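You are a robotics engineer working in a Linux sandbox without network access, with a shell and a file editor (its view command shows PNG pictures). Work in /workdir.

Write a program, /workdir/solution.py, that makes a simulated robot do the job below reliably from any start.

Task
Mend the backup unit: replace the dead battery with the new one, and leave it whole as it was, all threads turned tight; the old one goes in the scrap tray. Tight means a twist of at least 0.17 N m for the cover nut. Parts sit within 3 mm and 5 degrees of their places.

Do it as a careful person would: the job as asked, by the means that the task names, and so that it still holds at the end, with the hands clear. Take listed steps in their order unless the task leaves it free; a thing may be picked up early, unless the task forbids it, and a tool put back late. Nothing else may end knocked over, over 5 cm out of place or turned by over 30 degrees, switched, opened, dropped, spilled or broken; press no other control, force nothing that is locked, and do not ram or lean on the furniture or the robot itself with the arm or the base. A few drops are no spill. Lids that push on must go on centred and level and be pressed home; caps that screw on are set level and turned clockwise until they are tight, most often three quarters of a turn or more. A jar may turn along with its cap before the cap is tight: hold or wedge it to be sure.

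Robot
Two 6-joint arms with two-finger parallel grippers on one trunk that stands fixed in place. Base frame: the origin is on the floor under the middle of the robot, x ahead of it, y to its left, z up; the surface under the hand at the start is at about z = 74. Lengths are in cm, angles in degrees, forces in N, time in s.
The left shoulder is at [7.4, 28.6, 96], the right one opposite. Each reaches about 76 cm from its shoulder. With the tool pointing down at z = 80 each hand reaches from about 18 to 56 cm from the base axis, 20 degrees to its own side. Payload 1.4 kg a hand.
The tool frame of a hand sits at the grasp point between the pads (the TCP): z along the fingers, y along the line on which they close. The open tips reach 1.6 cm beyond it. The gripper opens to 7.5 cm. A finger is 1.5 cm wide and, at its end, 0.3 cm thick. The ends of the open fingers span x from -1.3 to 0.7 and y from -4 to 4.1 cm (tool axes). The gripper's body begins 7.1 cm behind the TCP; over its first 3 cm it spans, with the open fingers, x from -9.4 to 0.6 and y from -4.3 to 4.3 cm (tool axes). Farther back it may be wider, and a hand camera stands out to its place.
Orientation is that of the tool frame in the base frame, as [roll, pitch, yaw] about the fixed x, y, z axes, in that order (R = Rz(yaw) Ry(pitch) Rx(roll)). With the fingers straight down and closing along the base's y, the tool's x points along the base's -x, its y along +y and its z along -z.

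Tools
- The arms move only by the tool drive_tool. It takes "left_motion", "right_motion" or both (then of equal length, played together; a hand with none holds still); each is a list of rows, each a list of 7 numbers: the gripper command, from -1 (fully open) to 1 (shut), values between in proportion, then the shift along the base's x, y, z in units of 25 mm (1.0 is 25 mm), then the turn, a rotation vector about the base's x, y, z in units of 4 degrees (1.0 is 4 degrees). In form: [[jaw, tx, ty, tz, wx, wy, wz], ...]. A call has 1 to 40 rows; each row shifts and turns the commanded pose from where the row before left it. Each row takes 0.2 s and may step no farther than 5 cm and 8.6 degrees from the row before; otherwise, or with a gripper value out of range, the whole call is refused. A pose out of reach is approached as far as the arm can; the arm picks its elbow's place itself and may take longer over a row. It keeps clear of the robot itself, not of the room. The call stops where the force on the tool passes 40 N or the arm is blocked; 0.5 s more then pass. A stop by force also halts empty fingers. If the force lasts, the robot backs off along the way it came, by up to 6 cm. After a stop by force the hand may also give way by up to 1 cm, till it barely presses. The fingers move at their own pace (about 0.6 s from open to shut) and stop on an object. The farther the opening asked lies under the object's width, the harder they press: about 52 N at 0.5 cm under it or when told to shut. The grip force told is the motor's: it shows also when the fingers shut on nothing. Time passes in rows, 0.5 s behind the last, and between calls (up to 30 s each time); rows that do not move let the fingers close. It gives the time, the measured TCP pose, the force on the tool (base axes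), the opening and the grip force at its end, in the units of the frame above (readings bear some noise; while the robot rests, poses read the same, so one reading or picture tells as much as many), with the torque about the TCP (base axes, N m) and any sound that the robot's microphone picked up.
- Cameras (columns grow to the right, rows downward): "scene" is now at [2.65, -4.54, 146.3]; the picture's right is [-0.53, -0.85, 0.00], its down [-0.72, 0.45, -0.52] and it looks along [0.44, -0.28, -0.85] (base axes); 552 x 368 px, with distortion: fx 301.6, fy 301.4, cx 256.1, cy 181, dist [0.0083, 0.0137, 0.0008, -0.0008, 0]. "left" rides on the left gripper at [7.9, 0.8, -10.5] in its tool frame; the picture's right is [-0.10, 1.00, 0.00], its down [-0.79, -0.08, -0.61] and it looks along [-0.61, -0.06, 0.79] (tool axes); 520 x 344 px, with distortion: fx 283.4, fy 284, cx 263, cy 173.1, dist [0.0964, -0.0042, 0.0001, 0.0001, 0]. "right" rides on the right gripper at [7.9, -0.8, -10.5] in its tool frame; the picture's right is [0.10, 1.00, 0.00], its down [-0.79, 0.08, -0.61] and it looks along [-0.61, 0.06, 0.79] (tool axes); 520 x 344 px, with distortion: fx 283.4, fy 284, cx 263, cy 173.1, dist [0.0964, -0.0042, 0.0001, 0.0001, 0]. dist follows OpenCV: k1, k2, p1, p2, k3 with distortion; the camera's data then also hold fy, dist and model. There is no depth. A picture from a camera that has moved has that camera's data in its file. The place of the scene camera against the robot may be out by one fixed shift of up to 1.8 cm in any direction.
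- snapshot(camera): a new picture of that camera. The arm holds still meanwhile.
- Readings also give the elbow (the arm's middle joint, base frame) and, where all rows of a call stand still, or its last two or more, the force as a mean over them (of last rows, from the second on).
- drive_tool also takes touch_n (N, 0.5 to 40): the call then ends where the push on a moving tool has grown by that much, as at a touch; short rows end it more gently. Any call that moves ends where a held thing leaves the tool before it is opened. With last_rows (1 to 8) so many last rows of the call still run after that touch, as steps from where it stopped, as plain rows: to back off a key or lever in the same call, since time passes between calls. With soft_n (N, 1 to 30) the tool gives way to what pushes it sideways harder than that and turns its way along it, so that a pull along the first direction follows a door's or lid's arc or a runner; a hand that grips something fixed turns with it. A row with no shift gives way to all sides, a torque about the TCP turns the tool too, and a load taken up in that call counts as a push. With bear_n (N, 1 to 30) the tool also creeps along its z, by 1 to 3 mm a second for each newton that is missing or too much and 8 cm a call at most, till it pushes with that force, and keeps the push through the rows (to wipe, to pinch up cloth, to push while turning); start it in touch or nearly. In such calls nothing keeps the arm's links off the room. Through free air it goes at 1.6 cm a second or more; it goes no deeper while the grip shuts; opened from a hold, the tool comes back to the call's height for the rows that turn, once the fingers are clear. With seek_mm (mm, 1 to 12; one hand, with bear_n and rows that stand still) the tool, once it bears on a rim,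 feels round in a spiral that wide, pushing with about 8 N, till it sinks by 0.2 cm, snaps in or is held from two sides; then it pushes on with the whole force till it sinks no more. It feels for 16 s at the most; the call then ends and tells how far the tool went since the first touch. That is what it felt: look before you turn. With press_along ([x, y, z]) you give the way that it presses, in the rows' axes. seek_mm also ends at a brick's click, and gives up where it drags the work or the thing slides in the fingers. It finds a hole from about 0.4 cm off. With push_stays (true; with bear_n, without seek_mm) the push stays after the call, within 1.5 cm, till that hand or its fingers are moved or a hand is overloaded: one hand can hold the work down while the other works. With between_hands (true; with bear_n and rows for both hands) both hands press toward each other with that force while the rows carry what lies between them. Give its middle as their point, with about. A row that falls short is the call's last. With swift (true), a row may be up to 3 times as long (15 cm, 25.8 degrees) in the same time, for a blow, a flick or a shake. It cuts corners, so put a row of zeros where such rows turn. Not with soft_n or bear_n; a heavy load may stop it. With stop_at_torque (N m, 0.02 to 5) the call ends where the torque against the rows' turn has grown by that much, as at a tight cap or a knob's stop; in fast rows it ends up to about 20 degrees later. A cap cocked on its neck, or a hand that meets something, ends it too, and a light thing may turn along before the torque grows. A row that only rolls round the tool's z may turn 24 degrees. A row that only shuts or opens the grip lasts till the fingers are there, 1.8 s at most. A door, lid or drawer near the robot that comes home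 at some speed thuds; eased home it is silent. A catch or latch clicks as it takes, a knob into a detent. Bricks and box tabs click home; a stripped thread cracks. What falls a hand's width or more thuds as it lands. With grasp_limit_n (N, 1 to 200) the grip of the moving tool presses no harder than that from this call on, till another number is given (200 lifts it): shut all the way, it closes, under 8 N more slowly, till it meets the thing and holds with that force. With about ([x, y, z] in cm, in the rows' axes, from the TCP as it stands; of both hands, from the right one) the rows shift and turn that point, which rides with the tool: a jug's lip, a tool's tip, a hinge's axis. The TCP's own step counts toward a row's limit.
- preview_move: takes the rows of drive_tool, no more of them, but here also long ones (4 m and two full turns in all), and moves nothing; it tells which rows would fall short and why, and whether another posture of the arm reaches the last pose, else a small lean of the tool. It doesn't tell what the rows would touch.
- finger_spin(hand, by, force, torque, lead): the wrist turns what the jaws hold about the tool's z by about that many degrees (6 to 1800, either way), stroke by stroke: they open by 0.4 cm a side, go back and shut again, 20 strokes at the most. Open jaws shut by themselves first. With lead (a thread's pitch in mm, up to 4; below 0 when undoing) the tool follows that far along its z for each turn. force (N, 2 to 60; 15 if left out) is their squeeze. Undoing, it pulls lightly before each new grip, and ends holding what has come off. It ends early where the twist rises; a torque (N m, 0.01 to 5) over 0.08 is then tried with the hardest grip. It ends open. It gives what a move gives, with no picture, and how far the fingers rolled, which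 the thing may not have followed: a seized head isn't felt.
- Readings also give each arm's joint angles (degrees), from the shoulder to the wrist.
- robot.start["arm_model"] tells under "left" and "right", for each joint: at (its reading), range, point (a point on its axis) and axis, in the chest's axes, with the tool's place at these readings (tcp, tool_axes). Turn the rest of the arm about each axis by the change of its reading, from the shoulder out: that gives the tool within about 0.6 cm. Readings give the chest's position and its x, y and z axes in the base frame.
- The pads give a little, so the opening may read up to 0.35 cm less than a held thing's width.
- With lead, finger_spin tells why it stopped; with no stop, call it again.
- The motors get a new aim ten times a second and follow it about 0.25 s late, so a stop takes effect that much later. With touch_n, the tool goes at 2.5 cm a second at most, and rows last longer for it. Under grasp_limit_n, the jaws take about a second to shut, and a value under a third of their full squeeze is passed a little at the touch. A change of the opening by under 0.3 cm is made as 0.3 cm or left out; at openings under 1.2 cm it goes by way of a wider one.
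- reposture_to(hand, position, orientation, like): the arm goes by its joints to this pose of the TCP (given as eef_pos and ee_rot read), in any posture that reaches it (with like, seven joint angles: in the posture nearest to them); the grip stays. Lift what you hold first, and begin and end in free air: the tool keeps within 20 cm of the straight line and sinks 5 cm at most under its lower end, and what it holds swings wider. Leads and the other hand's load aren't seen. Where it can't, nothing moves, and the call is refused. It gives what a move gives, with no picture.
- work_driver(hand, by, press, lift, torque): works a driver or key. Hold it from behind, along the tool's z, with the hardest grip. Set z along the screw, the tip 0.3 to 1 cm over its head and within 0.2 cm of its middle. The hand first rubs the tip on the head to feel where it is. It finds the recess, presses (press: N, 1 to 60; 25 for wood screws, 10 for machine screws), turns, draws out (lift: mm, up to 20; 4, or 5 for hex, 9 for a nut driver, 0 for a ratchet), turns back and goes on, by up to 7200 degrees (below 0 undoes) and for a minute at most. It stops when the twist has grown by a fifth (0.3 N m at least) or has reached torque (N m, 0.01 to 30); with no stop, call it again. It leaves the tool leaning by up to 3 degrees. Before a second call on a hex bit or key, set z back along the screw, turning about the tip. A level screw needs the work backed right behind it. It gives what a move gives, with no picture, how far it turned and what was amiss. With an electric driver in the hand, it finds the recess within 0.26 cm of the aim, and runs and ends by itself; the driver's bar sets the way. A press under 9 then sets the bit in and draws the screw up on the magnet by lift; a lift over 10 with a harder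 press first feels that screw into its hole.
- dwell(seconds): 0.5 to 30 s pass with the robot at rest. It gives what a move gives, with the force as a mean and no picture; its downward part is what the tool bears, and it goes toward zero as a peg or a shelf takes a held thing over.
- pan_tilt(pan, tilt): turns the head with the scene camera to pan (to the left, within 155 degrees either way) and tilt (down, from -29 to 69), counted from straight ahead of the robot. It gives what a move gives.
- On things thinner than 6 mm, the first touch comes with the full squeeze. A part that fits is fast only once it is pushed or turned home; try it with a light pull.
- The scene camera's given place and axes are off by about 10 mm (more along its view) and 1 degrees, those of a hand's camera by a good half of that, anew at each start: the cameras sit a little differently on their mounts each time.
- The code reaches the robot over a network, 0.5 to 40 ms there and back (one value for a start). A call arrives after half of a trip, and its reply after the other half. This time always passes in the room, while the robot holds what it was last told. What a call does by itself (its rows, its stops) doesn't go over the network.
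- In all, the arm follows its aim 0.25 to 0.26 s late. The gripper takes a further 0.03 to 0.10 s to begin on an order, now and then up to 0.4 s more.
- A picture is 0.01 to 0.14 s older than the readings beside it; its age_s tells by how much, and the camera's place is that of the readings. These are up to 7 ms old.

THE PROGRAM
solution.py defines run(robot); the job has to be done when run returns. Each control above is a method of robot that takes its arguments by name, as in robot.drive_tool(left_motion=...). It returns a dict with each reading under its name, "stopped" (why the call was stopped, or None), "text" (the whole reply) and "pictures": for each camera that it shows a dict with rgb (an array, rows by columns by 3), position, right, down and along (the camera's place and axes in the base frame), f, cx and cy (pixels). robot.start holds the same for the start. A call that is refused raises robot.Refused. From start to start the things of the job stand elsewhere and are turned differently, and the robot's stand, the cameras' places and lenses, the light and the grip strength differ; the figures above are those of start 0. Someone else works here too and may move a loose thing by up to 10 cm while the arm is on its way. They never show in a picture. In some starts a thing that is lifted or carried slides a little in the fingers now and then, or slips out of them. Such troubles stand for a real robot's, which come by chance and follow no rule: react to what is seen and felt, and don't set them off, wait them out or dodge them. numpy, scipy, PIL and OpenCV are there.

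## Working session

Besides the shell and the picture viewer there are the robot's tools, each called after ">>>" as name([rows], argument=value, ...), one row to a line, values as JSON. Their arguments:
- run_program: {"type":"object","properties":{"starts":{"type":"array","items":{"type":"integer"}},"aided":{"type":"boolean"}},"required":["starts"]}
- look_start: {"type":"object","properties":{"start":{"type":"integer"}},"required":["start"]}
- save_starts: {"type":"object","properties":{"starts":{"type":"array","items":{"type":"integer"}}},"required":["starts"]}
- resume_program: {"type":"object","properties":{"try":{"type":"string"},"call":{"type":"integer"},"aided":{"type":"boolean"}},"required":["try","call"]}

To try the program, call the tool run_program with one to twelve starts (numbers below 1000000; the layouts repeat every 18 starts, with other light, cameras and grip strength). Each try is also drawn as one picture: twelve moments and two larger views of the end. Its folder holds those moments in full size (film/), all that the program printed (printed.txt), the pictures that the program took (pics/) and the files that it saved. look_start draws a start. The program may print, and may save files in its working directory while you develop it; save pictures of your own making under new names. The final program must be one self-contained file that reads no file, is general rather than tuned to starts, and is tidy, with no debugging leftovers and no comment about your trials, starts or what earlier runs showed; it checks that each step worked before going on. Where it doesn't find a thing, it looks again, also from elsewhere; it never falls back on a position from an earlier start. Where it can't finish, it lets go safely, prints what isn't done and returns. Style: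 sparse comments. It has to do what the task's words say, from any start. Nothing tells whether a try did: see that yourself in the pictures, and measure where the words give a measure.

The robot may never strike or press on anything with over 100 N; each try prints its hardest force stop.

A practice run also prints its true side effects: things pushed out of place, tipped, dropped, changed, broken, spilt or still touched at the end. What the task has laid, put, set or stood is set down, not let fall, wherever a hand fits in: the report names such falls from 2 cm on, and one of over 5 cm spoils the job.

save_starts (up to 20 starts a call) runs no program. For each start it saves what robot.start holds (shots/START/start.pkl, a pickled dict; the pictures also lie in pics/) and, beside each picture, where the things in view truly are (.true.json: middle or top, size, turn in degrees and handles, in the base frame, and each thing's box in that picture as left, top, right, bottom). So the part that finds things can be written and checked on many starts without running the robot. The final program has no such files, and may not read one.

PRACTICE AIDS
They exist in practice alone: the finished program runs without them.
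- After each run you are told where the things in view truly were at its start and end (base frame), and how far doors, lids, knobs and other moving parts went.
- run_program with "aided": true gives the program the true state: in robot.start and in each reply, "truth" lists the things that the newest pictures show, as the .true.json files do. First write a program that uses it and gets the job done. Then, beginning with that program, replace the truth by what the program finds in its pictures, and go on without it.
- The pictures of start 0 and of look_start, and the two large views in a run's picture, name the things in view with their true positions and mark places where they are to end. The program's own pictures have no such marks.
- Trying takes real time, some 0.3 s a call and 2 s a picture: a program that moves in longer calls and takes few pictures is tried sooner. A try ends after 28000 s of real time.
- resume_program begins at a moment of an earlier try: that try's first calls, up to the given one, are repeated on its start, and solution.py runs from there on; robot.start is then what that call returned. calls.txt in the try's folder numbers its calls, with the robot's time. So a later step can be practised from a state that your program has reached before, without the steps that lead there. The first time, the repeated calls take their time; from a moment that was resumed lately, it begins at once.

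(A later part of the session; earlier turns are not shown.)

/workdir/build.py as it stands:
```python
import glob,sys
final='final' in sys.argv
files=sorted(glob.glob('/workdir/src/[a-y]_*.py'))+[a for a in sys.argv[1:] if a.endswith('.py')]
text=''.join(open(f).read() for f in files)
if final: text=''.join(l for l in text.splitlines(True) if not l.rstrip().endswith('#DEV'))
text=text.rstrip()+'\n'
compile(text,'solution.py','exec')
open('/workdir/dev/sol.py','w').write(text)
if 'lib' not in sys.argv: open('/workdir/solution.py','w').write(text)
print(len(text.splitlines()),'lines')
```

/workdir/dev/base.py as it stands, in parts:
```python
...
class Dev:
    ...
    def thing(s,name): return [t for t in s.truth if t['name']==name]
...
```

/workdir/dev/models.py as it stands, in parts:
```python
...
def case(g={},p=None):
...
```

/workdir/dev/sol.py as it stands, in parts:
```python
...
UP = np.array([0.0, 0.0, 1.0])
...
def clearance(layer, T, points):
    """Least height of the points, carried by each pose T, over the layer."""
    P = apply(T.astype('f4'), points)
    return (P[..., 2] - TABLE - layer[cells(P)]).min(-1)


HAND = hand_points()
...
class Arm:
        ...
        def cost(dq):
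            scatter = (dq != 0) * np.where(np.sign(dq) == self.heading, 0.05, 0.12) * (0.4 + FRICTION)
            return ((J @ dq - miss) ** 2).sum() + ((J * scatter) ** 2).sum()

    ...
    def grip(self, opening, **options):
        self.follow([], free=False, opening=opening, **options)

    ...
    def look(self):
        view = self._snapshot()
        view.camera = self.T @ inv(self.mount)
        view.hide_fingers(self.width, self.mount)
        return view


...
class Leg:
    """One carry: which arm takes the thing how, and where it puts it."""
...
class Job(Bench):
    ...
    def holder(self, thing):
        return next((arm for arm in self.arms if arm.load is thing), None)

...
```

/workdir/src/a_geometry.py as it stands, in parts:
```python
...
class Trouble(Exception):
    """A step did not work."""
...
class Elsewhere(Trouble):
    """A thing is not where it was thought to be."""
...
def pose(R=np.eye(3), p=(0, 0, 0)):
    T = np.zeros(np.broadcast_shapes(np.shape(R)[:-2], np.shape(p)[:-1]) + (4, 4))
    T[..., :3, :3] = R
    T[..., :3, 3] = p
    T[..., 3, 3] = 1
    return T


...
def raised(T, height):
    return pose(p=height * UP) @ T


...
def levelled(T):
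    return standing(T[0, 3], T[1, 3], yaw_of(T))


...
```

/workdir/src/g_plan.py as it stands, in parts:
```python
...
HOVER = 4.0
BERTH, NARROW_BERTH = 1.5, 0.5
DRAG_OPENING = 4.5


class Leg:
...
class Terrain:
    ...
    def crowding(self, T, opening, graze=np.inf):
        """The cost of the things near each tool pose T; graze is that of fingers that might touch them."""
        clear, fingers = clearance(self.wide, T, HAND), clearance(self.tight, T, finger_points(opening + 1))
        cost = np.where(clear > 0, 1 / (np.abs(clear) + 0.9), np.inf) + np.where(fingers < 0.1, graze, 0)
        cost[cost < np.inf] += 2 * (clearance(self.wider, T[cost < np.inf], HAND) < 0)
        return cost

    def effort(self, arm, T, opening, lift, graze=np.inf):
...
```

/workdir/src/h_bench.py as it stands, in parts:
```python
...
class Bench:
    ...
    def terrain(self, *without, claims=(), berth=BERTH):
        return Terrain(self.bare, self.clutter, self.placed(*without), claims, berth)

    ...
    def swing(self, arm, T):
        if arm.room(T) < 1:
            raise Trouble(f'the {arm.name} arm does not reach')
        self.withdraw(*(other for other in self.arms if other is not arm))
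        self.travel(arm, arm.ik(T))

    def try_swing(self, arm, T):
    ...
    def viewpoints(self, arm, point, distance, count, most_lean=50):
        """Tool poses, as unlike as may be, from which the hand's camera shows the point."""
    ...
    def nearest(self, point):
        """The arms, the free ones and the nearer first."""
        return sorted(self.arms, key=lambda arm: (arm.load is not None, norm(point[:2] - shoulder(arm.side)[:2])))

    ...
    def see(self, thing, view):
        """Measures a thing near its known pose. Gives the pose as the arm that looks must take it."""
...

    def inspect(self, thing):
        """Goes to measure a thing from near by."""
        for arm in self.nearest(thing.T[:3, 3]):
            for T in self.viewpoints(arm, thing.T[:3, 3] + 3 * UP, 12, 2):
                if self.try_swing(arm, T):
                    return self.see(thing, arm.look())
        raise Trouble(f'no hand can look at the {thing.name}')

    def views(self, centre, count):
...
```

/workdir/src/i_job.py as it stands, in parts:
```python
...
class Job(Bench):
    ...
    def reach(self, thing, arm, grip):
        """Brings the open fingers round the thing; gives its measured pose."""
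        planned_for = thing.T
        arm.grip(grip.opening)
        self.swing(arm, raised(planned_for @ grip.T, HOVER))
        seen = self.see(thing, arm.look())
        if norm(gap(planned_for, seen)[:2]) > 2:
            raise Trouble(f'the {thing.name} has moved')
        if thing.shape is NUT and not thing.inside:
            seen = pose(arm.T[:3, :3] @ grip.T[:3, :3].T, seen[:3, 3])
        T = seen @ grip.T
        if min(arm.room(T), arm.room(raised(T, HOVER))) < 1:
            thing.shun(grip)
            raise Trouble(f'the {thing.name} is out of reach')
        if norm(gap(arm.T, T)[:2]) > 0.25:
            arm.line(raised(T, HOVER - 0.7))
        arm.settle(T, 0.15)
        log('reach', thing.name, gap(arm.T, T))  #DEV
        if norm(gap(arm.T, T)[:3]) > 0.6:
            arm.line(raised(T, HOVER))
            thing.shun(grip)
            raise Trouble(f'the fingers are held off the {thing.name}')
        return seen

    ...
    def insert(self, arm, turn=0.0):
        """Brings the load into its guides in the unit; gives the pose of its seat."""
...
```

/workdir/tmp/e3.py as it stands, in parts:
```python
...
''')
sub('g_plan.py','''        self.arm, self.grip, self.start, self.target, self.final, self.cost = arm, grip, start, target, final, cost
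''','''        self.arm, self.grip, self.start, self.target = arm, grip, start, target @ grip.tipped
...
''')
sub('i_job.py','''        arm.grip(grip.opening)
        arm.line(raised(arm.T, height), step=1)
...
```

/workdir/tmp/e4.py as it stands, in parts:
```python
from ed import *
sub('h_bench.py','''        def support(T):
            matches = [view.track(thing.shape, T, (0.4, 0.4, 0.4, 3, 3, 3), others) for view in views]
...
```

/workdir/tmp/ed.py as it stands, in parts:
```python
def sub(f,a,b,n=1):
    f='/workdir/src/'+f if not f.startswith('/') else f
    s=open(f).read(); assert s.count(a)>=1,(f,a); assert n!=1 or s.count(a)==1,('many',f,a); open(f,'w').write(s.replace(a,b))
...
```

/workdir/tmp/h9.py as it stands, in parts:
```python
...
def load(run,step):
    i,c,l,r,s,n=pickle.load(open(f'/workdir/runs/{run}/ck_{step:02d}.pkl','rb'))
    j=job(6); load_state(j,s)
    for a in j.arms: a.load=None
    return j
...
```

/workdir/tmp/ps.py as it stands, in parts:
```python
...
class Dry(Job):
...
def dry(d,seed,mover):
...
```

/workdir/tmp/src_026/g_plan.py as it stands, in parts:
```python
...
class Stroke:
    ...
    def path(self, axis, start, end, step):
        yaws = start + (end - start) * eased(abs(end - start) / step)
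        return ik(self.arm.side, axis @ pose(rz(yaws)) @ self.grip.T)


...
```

View /workdir/tmp/a.png

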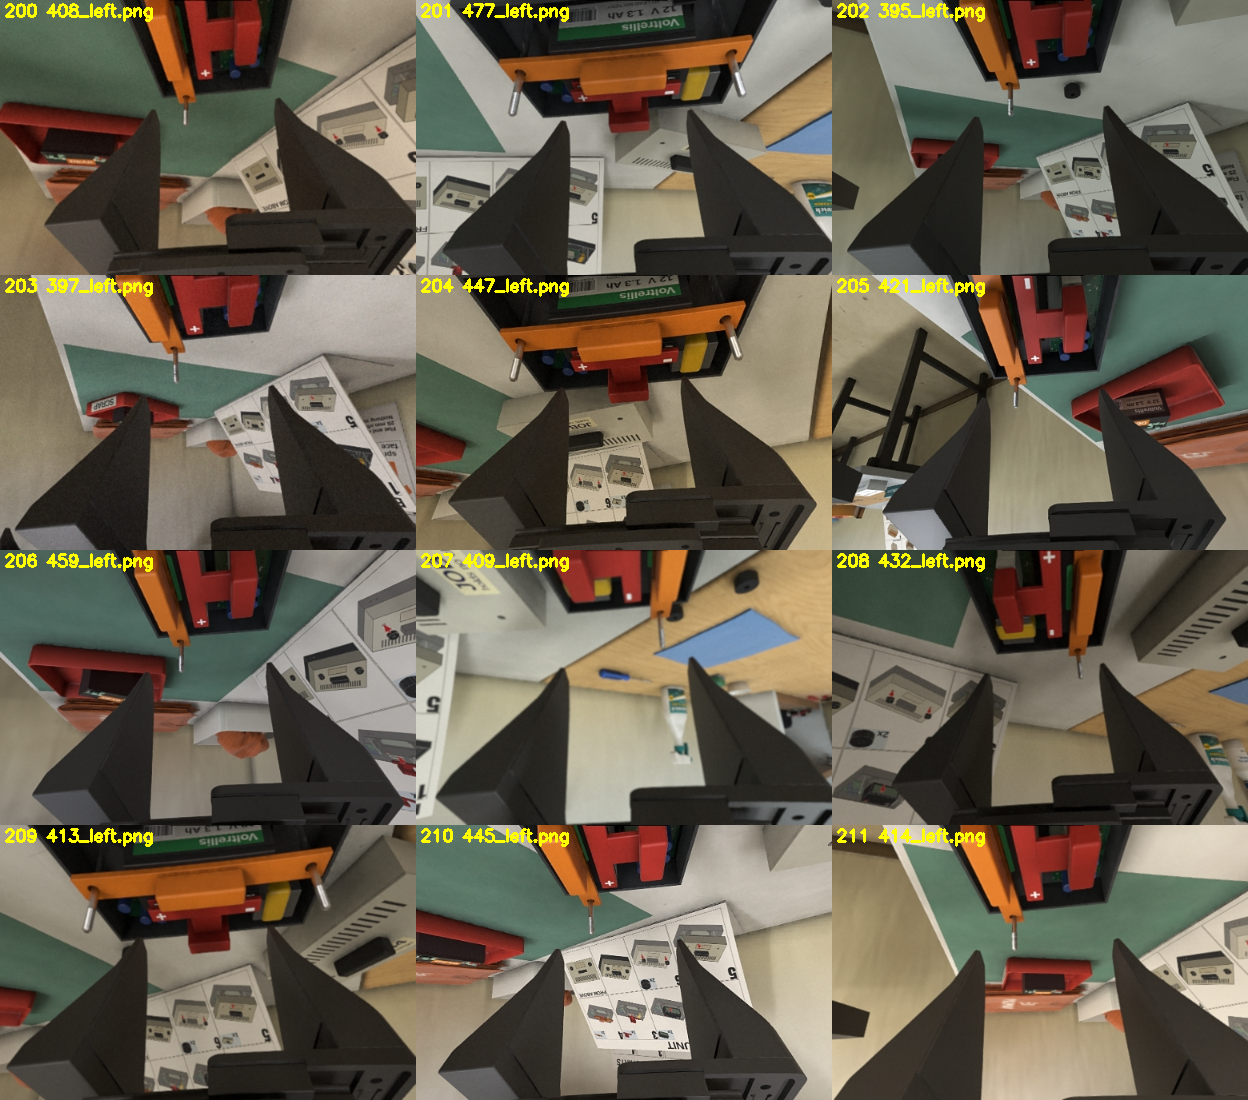

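>>> run_program(starts=[212,213,214,215,216,217,1004,1011,1022,1049,2015,3031])

```text
start 212: the program ran to its end; ended at 1288 s after 740 calls; force stops 0; side effects: none; picture: runs/071_start212/film.png
truly, at the start (base frame, cm): backup unit case middle [55.3, 17.8, 78.9], turned -112.0 degrees; new battery middle [73.0, -1.5, 76.8], turned -92.0 degrees; backup unit cover middle [55.3, 17.8, 81.5], turned -112.0 degrees; cover nut middle [55.1, 25.6, 83.6], turned -112.0 degrees; cover nut middle [49.7, 12.3, 83.6], turned -112.0 degrees; scrap tray top [63.1, -17.1, 74.4], turned -88.0 degrees
truly, at the end (base frame, cm): backup unit case middle [55.2, 17.7, 78.9], turned -112.0 degrees; backup unit cover middle [55.1, 17.7, 81.5], turned -112.0 degrees; cover nut middle [55.0, 25.6, 83.6], turned -154.0 degrees; cover nut middle [49.7, 12.2, 83.6], turned -134.0 degrees; dead battery middle [61.3, -16.1, 77.2], turned 152.0 degrees
The battery is replaced and the unit is closed.

start 213: the program ran to its end; ended at 1031 s after 576 calls; force stops 0; side effects: none; picture: runs/071_start213/film.png
truly, at the start (base frame, cm): backup unit case middle [46.5, 18.6, 78.9], turned -97.0 degrees; new battery middle [69.4, 9.7, 76.8], turned -44.0 degrees; backup unit cover middle [46.5, 18.6, 81.5], turned -97.0 degrees; cover nut middle [44.3, 26.1, 83.6], turned -97.0 degrees; cover nut middle [42.5, 11.8, 83.6], turned -97.0 degrees; scrap tray top [66.8, -13.0, 74.4], turned -50.0 degrees
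truly, at the end (base frame, cm): backup unit case middle [46.5, 18.6, 78.9], turned -98.0 degrees; backup unit cover middle [46.4, 18.4, 81.5], turned -98.0 degrees; cover nut middle [44.4, 26.1, 83.6], turned -33.0 degrees; cover nut middle [42.5, 11.8, 83.6], turned -177.0 degrees; dead battery middle [66.6, -13.2, 77.2], turned -140.0 degrees; scrap tray top [66.8, -13.0, 74.4], turned -50.0 degrees; screen cloth middle [9.2, 59.0, 74.3], its own corners [[10.1, 44.7, 74.3], [23.2, 59.4, 74.3], [8.4, 72.7, 74.3], [-4.7, 57.9, 74.3]], 100% lying open; screwdriver middle [29.3, 74.2, 75.1], turned -135.0 degrees
The battery is replaced and the unit is closed.

start 214: the program ran to its end; ended at 1262 s after 716 calls; force stops 0; side effects: none; picture: runs/071_start214/film.png
truly, at the start (base frame, cm): backup unit case middle [48.7, 30.8, 78.9], turned -122.0 degrees; new battery middle [63.7, -7.1, 76.8], turned -77.0 degrees; backup unit cover middle [48.7, 30.8, 81.5], turned -122.0 degrees; cover nut middle [49.9, 38.5, 83.6], turned -122.0 degrees; cover nut middle [42.2, 26.4, 83.6], turned -122.0 degrees; scrap tray top [47.1, -17.4, 74.4], turned -99.0 degrees; scrap tray middle [47.1, -17.4, 75.7], turned -99.0 degrees
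truly, at the end (base frame, cm): backup unit case middle [48.6, 30.8, 78.9], turned -123.0 degrees; backup unit cover middle [48.6, 30.9, 81.5], turned -123.0 degrees; cover nut middle [49.9, 38.6, 83.6], turned -63.0 degrees; cover nut middle [42.1, 26.4, 83.6], turned -73.0 degrees; dead battery middle [47.0, -17.4, 77.2], turned 151.0 degrees
The battery is replaced and the unit is closed.

start 215: the program ran to its end; ended at 1102 s after 599 calls; force stops 0; side effects: none; picture: runs/071_start215/film.png
truly, at the start (base frame, cm): backup unit case middle [52.5, 19.7, 78.9], turned -72.0 degrees; new battery middle [71.9, -8.2, 76.8], turned 147.0 degrees; backup unit cover middle [52.5, 19.7, 81.5], turned -72.0 degrees; cover nut middle [47.3, 25.6, 83.6], turned -72.0 degrees; cover nut middle [51.7, 11.9, 83.6], turned -72.0 degrees; scrap tray top [53.6, -26.1, 74.4], turned -88.0 degrees; scrap tray middle [53.6, -26.1, 75.7], turned -88.0 degrees
truly, at the end (base frame, cm): backup unit case middle [52.4, 19.7, 78.9], turned -73.0 degrees; backup unit cover middle [52.4, 19.8, 81.5], turned -73.0 degrees; cover nut middle [47.3, 25.7, 83.6], turned -30.0 degrees; cover nut middle [51.6, 11.9, 83.6], turned -65.0 degrees; dead battery middle [53.0, -26.0, 77.2], turned 2.0 degrees
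The battery is replaced and the unit is closed.

start 216: the program ran to its end; ended at 1146 s after 684 calls; force stops 0; side effects: none; picture: runs/071_start216/film.png
truly, at the start (base frame, cm): backup unit case middle [49.4, -6.7, 78.9], turned -157.0 degrees; new battery middle [31.5, -49.3, 76.8], turned 148.0 degrees; backup unit cover middle [49.4, -6.7, 81.5], turned -157.0 degrees; cover nut middle [54.8, -1.0, 83.6], turned -157.0 degrees; cover nut middle [41.6, -6.6, 83.6], turned -157.0 degrees; scrap tray middle [14.4, -50.8, 75.7], turned -140.0 degrees; backup unit leaflet middle [47.0, -58.8, 87.3], turned -135.0 degrees
truly, at the end (base frame, cm): backup unit case middle [49.4, -6.6, 78.9], turned -157.0 degrees; new battery middle [48.5, -4.7, 77.6], turned -157.0 degrees; clamp bar middle [48.1, -3.8, 81.2], turned -157.0 degrees; backup unit cover middle [49.3, -6.7, 81.5], turned -157.0 degrees; contact bridge middle [49.7, -7.6, 80.3], turned -157.0 degrees; cover nut middle [54.8, -1.0, 83.6], turned 179.0 degrees; cover nut middle [41.5, -6.6, 83.6], turned -33.0 degrees; dead battery middle [14.2, -50.4, 77.2], turned 130.0 degrees; scrap tray middle [14.4, -50.8, 75.7], turned -140.0 degrees; backup unit leaflet middle [47.0, -58.8, 87.3], turned -135.0 degrees; folded orange t-shirt middle [-5.0, -69.6, 76.9], turned -134.0 degrees; folded orange t-shirt middle [-4.2, -71.3, 74.9], turned -136.0 degrees
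The battery is replaced and the unit is closed.

start 217: the program ran to its end; ended at 1050 s after 570 calls; force stops 0; side effects: none; picture: runs/071_start217/film.png
truly, at the start (base frame, cm): backup unit case middle [49.9, 37.2, 78.9], turned -91.0 degrees; new battery middle [58.3, 1.0, 76.8], turned -102.0 degrees; backup unit cover middle [49.9, 37.2, 81.5], turned -91.0 degrees; cover nut middle [47.0, 44.4, 83.6], turned -91.0 degrees; cover nut middle [46.7, 30.0, 83.6], turned -91.0 degrees; scrap tray top [50.8, -18.9, 74.4], turned -72.0 degrees; scrap tray middle [50.8, -18.9, 75.7], turned -72.0 degrees; folded orange t-shirt middle [50.7, -47.7, 76.9], turned -89.0 degrees; folded orange t-shirt middle [52.5, -48.4, 74.9], turned -91.0 degrees; screen cloth middle [53.2, 70.2, 74.3], its own corners [[43.7, 59.5, 74.3], [63.4, 60.6, 74.3], [62.3, 80.4, 74.3], [42.6, 79.3, 74.3]], 100% lying open
truly, at the end (base frame, cm): backup unit case middle [49.9, 37.2, 78.9], turned -91.0 degrees; backup unit cover middle [49.8, 37.1, 81.5], turned -91.0 degrees; cover nut middle [46.9, 44.4, 83.6], turned -98.0 degrees; cover nut middle [46.7, 30.0, 83.6], turned -41.0 degrees; dead battery middle [46.1, -20.2, 77.2], turned 119.0 degrees; scrap tray top [50.8, -18.9, 74.4], turned -72.0 degrees; folded orange t-shirt middle [50.7, -47.7, 76.9], turned -89.0 degrees; folded orange t-shirt middle [52.5, -48.4, 74.9], turned -91.0 degrees
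The battery is replaced and the unit is closed.

start 1004: the program ran to its end; ended at 1162 s after 681 calls; force stops 0; side effects: none; picture: runs/071_start1004/film.png
truly, at the start (base frame, cm): backup unit case middle [55.3, 17.8, 78.9], turned -112.0 degrees; new battery middle [73.0, -1.5, 76.8], turned -92.0 degrees; backup unit cover middle [55.3, 17.8, 81.5], turned -112.0 degrees; cover nut middle [55.1, 25.6, 83.6], turned -112.0 degrees; cover nut middle [49.7, 12.3, 83.6], turned -112.0 degrees; scrap tray top [63.1, -17.1, 74.4], turned -88.0 degrees
truly, at the end (base frame, cm): backup unit case middle [55.2, 17.8, 78.9], turned -112.0 degrees; backup unit cover middle [55.2, 17.7, 81.5], turned -112.0 degrees; cover nut middle [55.1, 25.6, 83.6], turned 172.0 degrees; cover nut middle [49.7, 12.3, 83.6], turned -174.0 degrees; dead battery middle [61.3, -16.5, 77.2], turned 152.0 degrees; scrap tray top [63.1, -17.1, 74.4], turned -88.0 degrees
The battery is replaced and the unit is closed.

start 1011: the program ran to its end; ended at 819 s after 452 calls; force stops 0; side effects: none; picture: runs/071_start1011/film.png
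truly, at the start (base frame, cm): backup unit case middle [52.1, 17.9, 78.9], turned -73.0 degrees; new battery middle [70.9, -13.6, 76.8], turned -85.0 degrees; backup unit cover middle [52.1, 17.9, 81.5], turned -73.0 degrees; cover nut middle [47.0, 23.8, 83.6], turned -73.0 degrees; cover nut middle [51.3, 10.1, 83.6], turned -73.0 degrees; scrap tray middle [50.9, -23.6, 75.7], turned -93.0 degrees
truly, at the end (base frame, cm): backup unit case middle [52.1, 17.9, 78.9], turned -73.0 degrees; new battery middle [49.9, 17.3, 77.6], turned -73.0 degrees; clamp bar middle [61.5, 18.4, 75.2], turned -75.0 degrees; backup unit cover middle [72.0, 27.5, 77.5], turned 15.0 degrees; contact bridge middle [53.1, 18.2, 80.3], turned -73.0 degrees; cover nut middle [43.7, 32.4, 74.8], turned -23.0 degrees; cover nut middle [43.4, 6.6, 74.8], turned -111.0 degrees; dead battery middle [50.8, -23.5, 77.2], turned -2.0 degrees
Stopped: the clamp bar is not where it was. Not done: fit the clamp bar; fit the cover; tighten the left nut; tighten the right nut; clear the hands.

start 1022: the program ran to its end; ended at 1134 s after 675 calls; force stops 0; side effects: none; picture: runs/071_start1022/film.png
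truly, at the start (base frame, cm): backup unit case middle [55.3, 17.8, 78.9], turned -112.0 degrees; new battery middle [73.0, -1.5, 76.8], turned -92.0 degrees; backup unit cover middle [55.3, 17.8, 81.5], turned -112.0 degrees; cover nut middle [55.1, 25.6, 83.6], turned -112.0 degrees; cover nut middle [49.7, 12.3, 83.6], turned -112.0 degrees; scrap tray top [63.1, -17.1, 74.4], turned -88.0 degrees
truly, at the end (base frame, cm): backup unit case middle [55.2, 17.8, 78.9], turned -112.0 degrees; backup unit cover middle [55.1, 17.7, 81.5], turned -112.0 degrees; cover nut middle [55.0, 25.6, 83.6], turned -157.0 degrees; cover nut middle [49.7, 12.2, 83.6], turned 107.0 degrees; dead battery middle [61.3, -16.5, 77.2], turned 151.0 degrees; scrap tray top [63.1, -17.1, 74.4], turned -88.0 degrees
The battery is replaced and the unit is closed.

start 1049: the program ran to its end; ended at 1051 s after 576 calls; force stops 0; side effects: none; picture: runs/071_start1049/film.png
truly, at the start (base frame, cm): backup unit case middle [49.9, 29.5, 78.9], turned -61.0 degrees; new battery middle [70.7, -4.6, 76.8], turned -3.0 degrees; backup unit cover middle [49.9, 29.6, 81.5], turned -61.0 degrees; cover nut middle [43.7, 34.3, 83.6], turned -61.0 degrees; cover nut middle [50.7, 21.8, 83.6], turned -61.0 degrees; scrap tray top [53.2, -22.2, 74.4], turned -122.0 degrees; scrap tray middle [53.2, -22.2, 75.7], turned -122.0 degrees
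truly, at the end (base frame, cm): backup unit case middle [49.9, 29.6, 78.9], turned -61.0 degrees; backup unit cover middle [49.8, 29.6, 81.5], turned -61.0 degrees; cover nut middle [43.7, 34.4, 83.6], turned -19.0 degrees; cover nut middle [50.7, 21.8, 83.6], turned -88.0 degrees; dead battery middle [52.7, -22.3, 77.2], turned -32.0 degrees
The battery is replaced and the unit is closed.

start 2015: the program ran to its end; ended at 1109 s after 621 calls; force stops 0; side effects: none; picture: runs/071_start2015/film.png
truly, at the start (base frame, cm): backup unit case middle [52.5, 19.7, 78.9], turned -72.0 degrees; new battery middle [71.9, -8.2, 76.8], turned 147.0 degrees; backup unit cover middle [52.5, 19.7, 81.5], turned -72.0 degrees; cover nut middle [47.3, 25.6, 83.6], turned -72.0 degrees; cover nut middle [51.7, 11.9, 83.6], turned -72.0 degrees; scrap tray top [53.6, -26.1, 74.4], turned -88.0 degrees; scrap tray middle [53.6, -26.1, 75.7], turned -88.0 degrees
truly, at the end (base frame, cm): backup unit case middle [52.4, 19.7, 78.9], turned -73.0 degrees; backup unit cover middle [52.3, 19.7, 81.5], turned -73.0 degrees; cover nut middle [47.3, 25.7, 83.6], turned -80.0 degrees; cover nut middle [51.6, 11.9, 83.6], turned -72.0 degrees; dead battery middle [53.0, -26.0, 77.2], turned 3.0 degrees
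The battery is replaced and the unit is closed.

start 3031: the program ran to its end; ended at 1121 s after 624 calls; force stops 0; side effects: none; picture: runs/071_start3031/film.png
truly, at the start (base frame, cm): backup unit case middle [49.1, 10.2, 78.9], turned -73.0 degrees; new battery middle [73.8, 11.2, 76.8], turned -47.0 degrees; backup unit cover middle [49.1, 10.2, 81.5], turned -73.0 degrees; cover nut middle [44.0, 16.1, 83.6], turned -73.0 degrees; cover nut middle [48.3, 2.4, 83.6], turned -73.0 degrees; scrap tray top [70.2, -7.0, 74.4], turned -34.0 degrees
truly, at the end (base frame, cm): backup unit case middle [49.1, 10.2, 78.9], turned -73.0 degrees; backup unit cover middle [49.0, 10.2, 81.5], turned -73.0 degrees; cover nut middle [43.9, 16.1, 83.6], turned -66.0 degrees; cover nut middle [48.2, 2.4, 83.6], turned -90.0 degrees; dead battery middle [68.5, -8.2, 77.2], turned -154.0 degrees; scrap tray top [70.2, -7.0, 74.4], turned -34.0 degrees; screen cloth middle [16.2, 59.0, 74.3], its own corners [[17.2, 44.7, 74.3], [30.3, 59.4, 74.3], [15.5, 72.7, 74.3], [2.4, 57.9, 74.3]], 100% lying open; screwdriver middle [36.4, 74.2, 75.1], turned -135.0 degrees; charger box middle [3.5, -79.2, 75.8], turned -131.0 degrees
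The battery is replaced and the unit is closed.
```

View /workdir/runs/071_start1011/film.png

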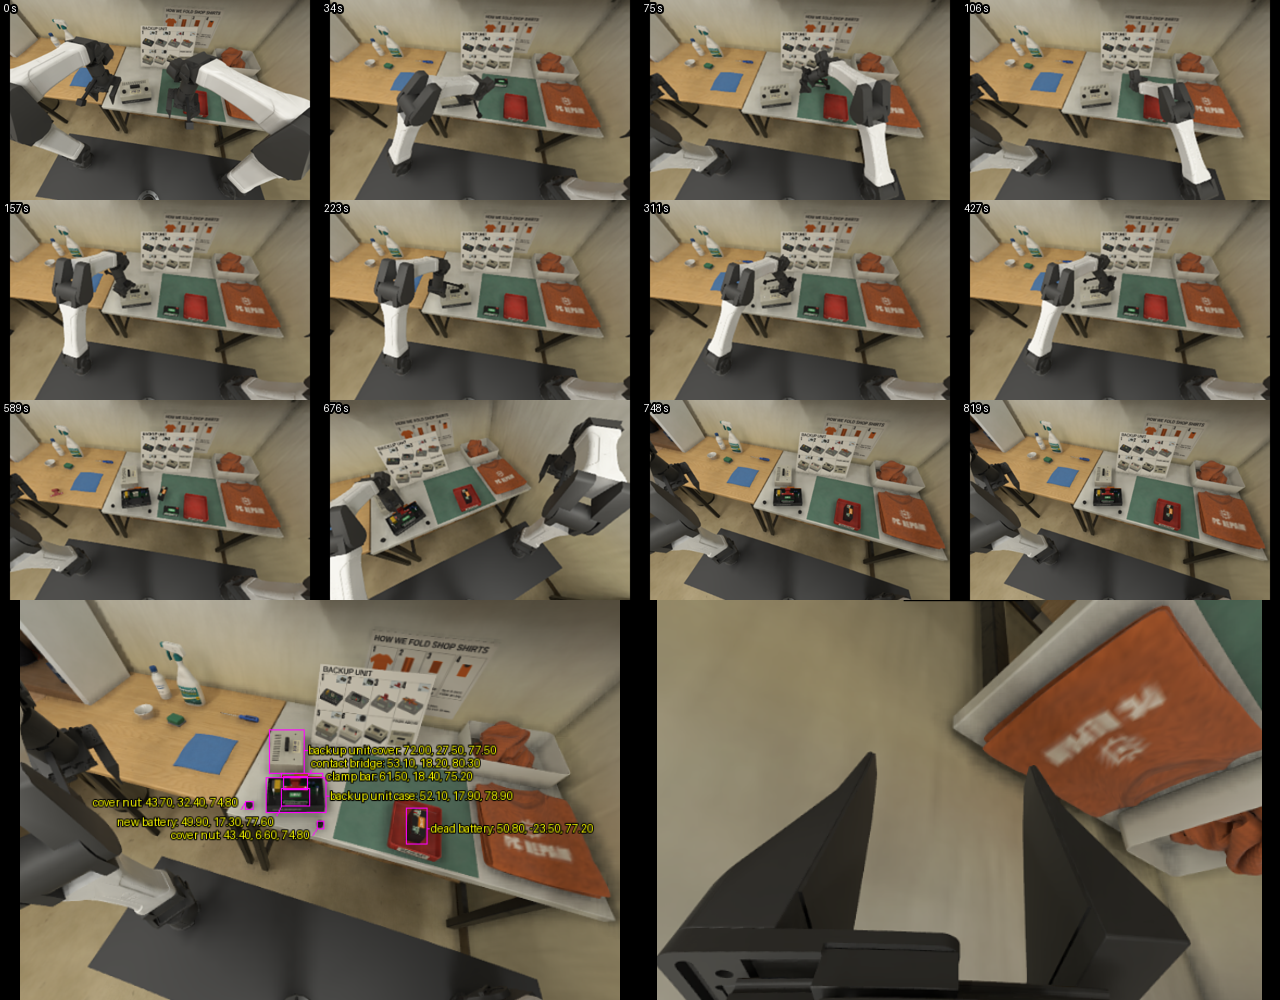

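```bash
cd /workdir; cat > tmp/pics.py <<'E'
import sys,glob,cv2,numpy as np
d=glob.glob(f'/workdir/runs/{sys.argv[1]}')[0]; a,b=int(sys.argv[2]),int(sys.argv[3]); cols=int(sys.argv[4]) if len(sys.argv)>4 else 4
n=lambda f:int(f.split('/')[-1].split('_')[0])
tiles=[]; w=1280//cols
for f in sorted(glob.glob(d+'/pics/*.png'),key=n):
    if a<=n(f)<=b:
        im=cv2.resize(cv2.imread(f),(w,w*2//3),interpolation=cv2.INTER_AREA); cv2.putText(im,f.split('/')[-1][:-4],(4,16),0,.55,(0,255,255),2); tiles.append(im)
while len(tiles)%cols: tiles.append(0*tiles[0])
cv2.imwrite('/workdir/tmp/a.png',np.vstack([np.hstack(tiles[i:i+cols]) for i in range(0,len(tiles),cols)]))
E
ls runs/071_start1011/pics | grep png | tail -45 | tr '\n' ' '; grep -n "snapshot" runs/071_start1011/calls.txt | tail -40 | awk '{print $1,$2}' | tr '\n' ' '
```

```text
349_left.png 353_left.png 355_left.png 361_left.png 366_right.png 370_right.png 372_right.png 374_scene.png 380_right.png 384_left.png 392_left.png 394_left.png 397_left.png 409_left.png 412_left.png 416_left.png 418_left.png 421_left.png 434_left.png 437_left.png 440_scene.png 442_left.png 444_left.png 446_left.png 449_left.png 452_scene.png 454_left.png 456_left.png 458_left.png 461_left.png 464_scene.png 466_left.png 468_left.png 470_left.png 473_left.png 476_scene.png 478_left.png 480_left.png 482_left.png 485_left.png 488_scene.png 490_left.png 492_left.png 494_left.png 497_left.png 326:326 600.6 328:328 604.5 330:330 606.5 336:336 613.8 340:340 624.4 348:348 633.5 350:350 637.8 352:352 640.3 364:364 654.0 367:367 660.9 371:371 666.7 373:373 673.1 375:375 675.6 388:388 690.4 391:391 693.7 394:394 700.1 396:396 705.2 398:398 708.0 400:400 712.3 403:403 718.3 406:406 724.2 408:408 729.4 410:410 732.2 412:412 736.2 415:415 742.2 418:418 748.1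 420:420 753.3 422:422 756.1 424:424 760.4 427:427 766.3 430:430 772.2 432:432 777.4 434:434 780.2 436:436 784.3 439:439 790.2 442:442 796.1 444:444 801.2 446:446 803.8 448:448 807.8 451:451 813.7 
```

```bash
cd /workdir; ls runs/071_start1011/pics | grep png | sort -n | sed -n '28,50p' | tr '\n' ' '; python tmp/pics.py 071_start1011 421 461 4; cp tmp/a.png tmp/b.png; python tmp/pics.py 071_start1011 295 335 4
```

```text
072_right.png 078_right.png 082_right.png 089_right.png 092_right.png 099_right.png 104_left.png 174_left.png 177_left.png 183_left.png 186_left.png 281_left.png 283_left.png 290_left.png 293_left.png 300_left.png 302_left.png 309_left.png 312_left.png 318_left.png 320_left.png 327_left.png 329_left.png 
```

View /workdir/tmp/a.png

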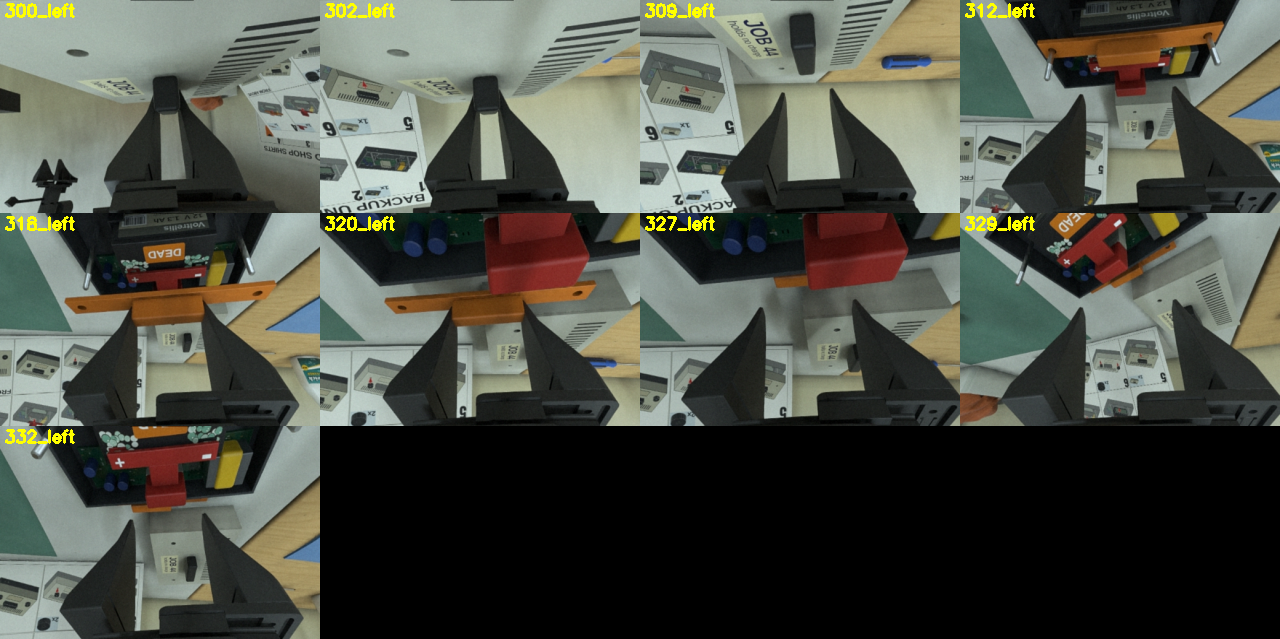

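View /workdir/tmp/b.png

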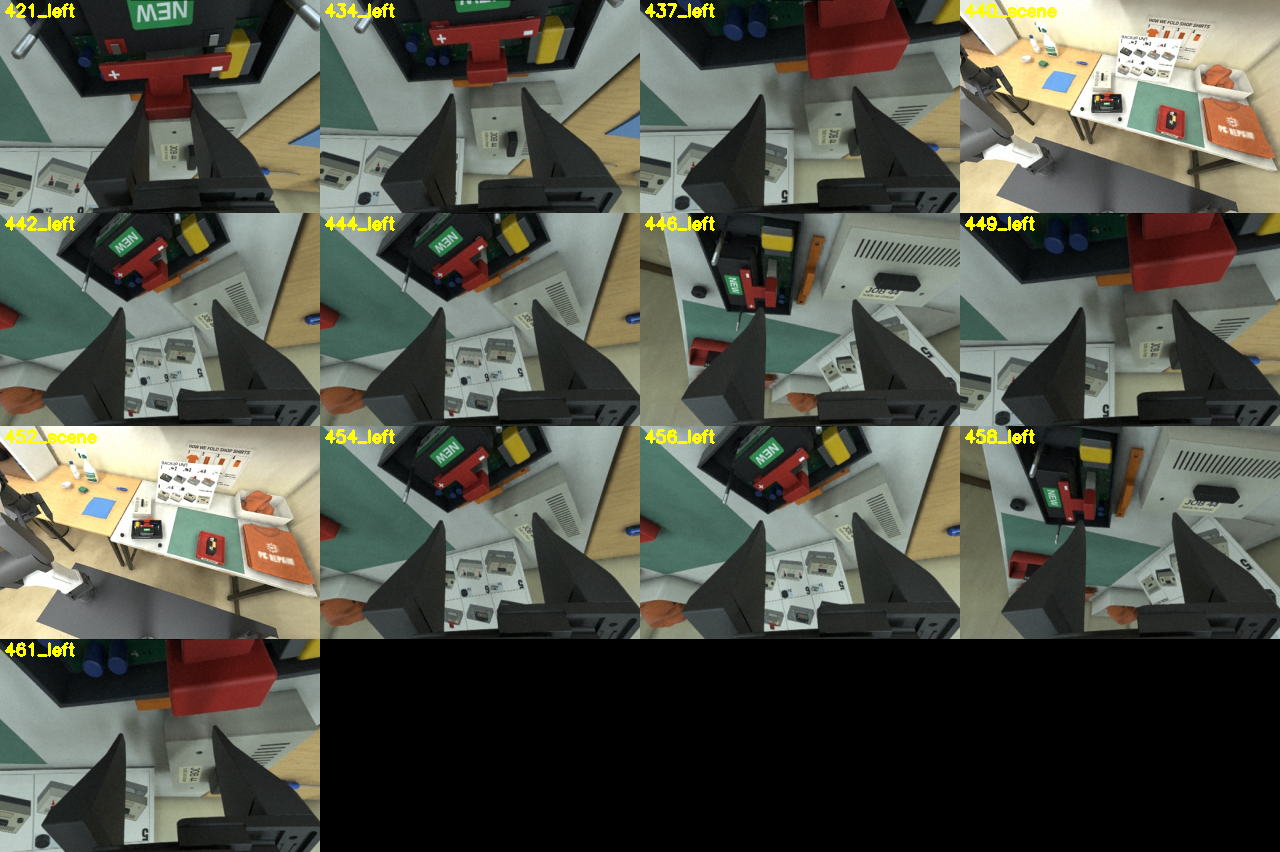

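```bash
cd /workdir; cp -r src tmp/src_071; python - <<'E'
import sys; sys.path.insert(0,'tmp')
from ed import sub
sub('h_bench.py','''    def inspect(self, thing):
        """Goes to measure a thing from near by."""
        for arm in self.nearest(thing.T[:3, 3]):
            for T in self.viewpoints(arm, thing.T[:3, 3] + 3 * UP, 12, 2):
                if self.try_swing(arm, T):
                    return self.see(thing, arm.look())
        raise Trouble(f'no hand can look at the {thing.name}')
''','''    def inspect(self, thing, *arms):
        """Goes to measure a thing from near by, and from other sides if need be."""
        looked = False
        for arm in arms or self.nearest(thing.T[:3, 3]):
            for T in self.viewpoints(arm, thing.T[:3, 3] + 3 * UP, 12, 4):
                if self.try_swing(arm, T):
                    looked = True
                    with contextlib.suppress(Elsewhere):
                        return self.see(thing, arm.look())
            if looked:
                break
        raise Elsewhere(thing) if looked or arms else Trouble(f'no hand can look at the {thing.name}')
''')
sub('i_job.py','''        planned_for = thing.T
        arm.grip(grip.opening)
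        self.swing(arm, raised(planned_for @ grip.T, HOVER))
        seen = self.see(thing, arm.look())
''','''        planned_for, above = thing.T, raised(thing.T @ grip.T, HOVER)
        arm.grip(grip.opening)
        self.swing(arm, above)
        try:
            seen = self.see(thing, arm.look())
        except Elsewhere:  # something may hide it from here
            seen = self.inspect(thing, arm)
            self.swing(arm, above)
''')
sub('g_plan.py','''DRAG_OPENING = 4.5
''','''DRAG_OPENING = 4.5
SIGHT = np.linspace((6.5, 0, -14), (0, 0, 1.5), 10, False)  # from the hovering hand's camera to what it will grip
''')
sub('g_plan.py','''        cost[cost < np.inf] += 2 * (clearance(self.wider, T[cost < np.inf], HAND) < 0)
        return cost
''','''        free = cost < np.inf
        cost[free] += 2 * (clearance(self.wider, T[free], HAND) < 0)
        if graze == np.inf:
            cost[free] += 5 * (clearance(self.tight, T[free], SIGHT) < 0)
        return cost
''')
E
python build.py; cd tmp; cat > ps6.py <<'E'
from ps import *
import ps
old=Dry.carry; N=collections.Counter()
def carry(s,thing,leg,goal):
    if not (leg.final and goal is s.case):
        c=clearance(s.terrain(thing).tight,(leg.target@leg.grip.T)[None],SIGHT)[0]
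        if c<1: print('   ',thing.name,'sight %.1f'%c,leg.target[:2,3].round(),leg.grip.lean)
    return old(s,thing,leg,goal)
Dry.carry=carry
a,b=map(int,sys.argv[2].split('/'))
for d in pickle.load(open('ps_data.pkl','rb'))[a::b]:
    j,out=dry(d,int(sys.argv[1]),0); print(d[0],d[0]%18,'legs',j.legs,*j.leans,out,flush=True)
E
(OMP_NUM_THREADS=1 python ps6.py 7 0/2 > p6a.txt 2>&1 &); OMP_NUM_THREADS=1 python ps6.py 7 1/2 > p6b.txt 2>&1; sleep 30; cat p6a.txt p6b.txt | grep -A1 "sight\|FAIL\|Error" | head -60; cat p6a.txt p6b.txt | grep -c legs
```

```text
2162 lines
    clamp bar sight 0.5 [58. 34.] 8
53 17 legs 13 55 15 15 32 8 16 40 20 10 16 8 24 32 
77
```

```bash
cd /workdir; cat > tmp/x_hide.py <<'E'


SIGHT = np.array([[0, 0, -30.0]])
_plan = Job.plan
def _hide(self, thing, goal, without=()):
    route = _plan(self, thing, goal, without)
    if thing is self.bar and goal is None and route:
        leg = route[0]
        T = levelled(self.case.T @ pose(p=(2.3, 9.2, 0)))
        grips = [g for g in thing.grips if g.width > 5 and g.lean == 32 and (g.T[:3, 2] @ [0, 1, 0]) > 0]
        if not self.holder(thing):
            route = [Leg(leg.arm, grips[0], thing.T, T, True, 0)]
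    return route
Job.plan = _hide
E
python build.py tmp/x_hide.py
```

```text
2176 lines
```

>>> run_program(starts=[1011], aided=true)

```text
start 1011: the program ran to its end; ended at 510 s after 273 calls; force stops 0; side effects: none; picture: runs/072_start1011/film.png
truly, at the start (base frame, cm): backup unit case middle [52.1, 17.9, 78.9], turned -73.0 degrees; new battery middle [70.9, -13.6, 76.8], turned -85.0 degrees; backup unit cover middle [52.1, 17.9, 81.5], turned -73.0 degrees; cover nut middle [47.0, 23.8, 83.6], turned -73.0 degrees; cover nut middle [51.3, 10.1, 83.6], turned -73.0 degrees; scrap tray middle [50.9, -23.6, 75.7], turned -93.0 degrees
truly, at the end (base frame, cm): backup unit case middle [52.1, 17.9, 78.9], turned -72.0 degrees; new battery middle [44.7, -7.4, 76.8], turned -90.0 degrees; clamp bar middle [49.2, 17.0, 81.2], turned -72.0 degrees; backup unit cover middle [72.0, 27.6, 77.5], turned 15.0 degrees; contact bridge middle [53.1, 18.2, 80.2], turned -72.0 degrees; cover nut middle [43.4, 32.0, 74.8], turned -17.0 degrees; cover nut middle [43.2, 6.7, 74.8], turned -96.0 degrees; dead battery middle [50.0, 17.2, 77.6], turned -72.0 degrees; scrap tray top [50.9, -23.6, 74.4], turned -93.0 degrees
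Traceback (most recent call last):
  File "solution.py", line 2156, in run
    job.persist(*step)
    ~~~~~~~~~~~^^^^^^^
  File "solution.py", line 1605, in persist
    return action(*arguments)
  File "solution.py", line 1954, in move
    self.carry(thing, route[0], goal)
    ~~~~~~~~~~^^^^^^^^^^^^^^^^^^^^^^^
  File "solution.py", line 1927, in carry
    self.take(thing, arm, leg.grip)
    ~~~~~~~~~^^^^^^^^^^^^^^^^^^^^^^
  File "solution.py", line 1759, in take
    seen = self.reach(thing, arm, grip)
  File "solution.py", line 1722, in reach
    self.swing(arm, above)
    ~~~~~~~~~~^^^^^^^^^^^^
  File "solution.py", line 1447, in swing
    raise Trouble(f'the {arm.name} arm does not reach')
<run_path>.Trouble: the right arm does not reach
Stopped: the right arm does not reach. Not done: take off the clamp bar; take off the contact bridge; put the dead battery in the scrap tray; fit the new battery; fit the contact bridge; fit the clamp bar; fit the cover; tighten the left nut; tighten the right nut; clear the hands.
```

```bash
cd /workdir; sed -i 's/Leg(leg.arm, grips/Leg(self.arms[0], grips/' tmp/x_hide.py; python build.py tmp/x_hide.py; grep "=== STEP" runs/072_start1011/log.txt
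```

```text
2176 lines
0 0 === STEP 0 find the things cpu 0
46 85 === STEP 1 bring the new battery within reach cpu 15
82 137 === STEP 2 take off the left nut cpu 26
153 300 === STEP 3 take off the right nut cpu 27
248 473 === STEP 4 take off the cover cpu 29
266 500 === STEP 5 take off the clamp bar cpu 30
```

>>> resume_program(try="072_start1011", call=266, aided=true)

```text
start 1011: the program ran to its end; ended at 826 s after 228 calls; force stops 0; side effects: none; picture: runs/073_start1011/film.png
truly, at the start (base frame, cm): backup unit case middle [52.1, 17.9, 78.9], turned -73.0 degrees; new battery middle [70.9, -13.6, 76.8], turned -85.0 degrees; backup unit cover middle [52.1, 17.9, 81.5], turned -73.0 degrees; cover nut middle [47.0, 23.8, 83.6], turned -73.0 degrees; cover nut middle [51.3, 10.1, 83.6], turned -73.0 degrees; scrap tray middle [50.9, -23.6, 75.7], turned -93.0 degrees
truly, at the end (base frame, cm): backup unit case middle [52.1, 17.9, 78.9], turned -72.0 degrees; backup unit cover middle [52.2, 17.7, 81.5], turned -73.0 degrees; cover nut middle [43.4, 32.0, 74.8], turned -17.0 degrees; cover nut middle [43.2, 6.7, 74.8], turned -96.0 degrees; dead battery middle [50.7, -23.7, 77.2], turned -2.0 degrees
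Traceback (most recent call last):
  File "solution.py", line 2156, in run
    job.persist(*step)
    ~~~~~~~~~~~^^^^^^^
  File "solution.py", line 1605, in persist
    return action(*arguments)
  File "solution.py", line 2099, in screw
    stroke = self.start_nut(nut)
  File "solution.py", line 2076, in start_nut
    self.take(nut, arm, grip)
    ~~~~~~~~~^^^^^^^^^^^^^^^^
  File "solution.py", line 1759, in take
    seen = self.reach(thing, arm, grip)
  File "solution.py", line 1743, in reach
    raise Trouble(f'the fingers are held off the {thing.name}')
<run_path>.Trouble: the fingers are held off the left nut
Stopped: the fingers are held off the left nut. Not done: tighten the left nut; tighten the right nut; clear the hands.
```

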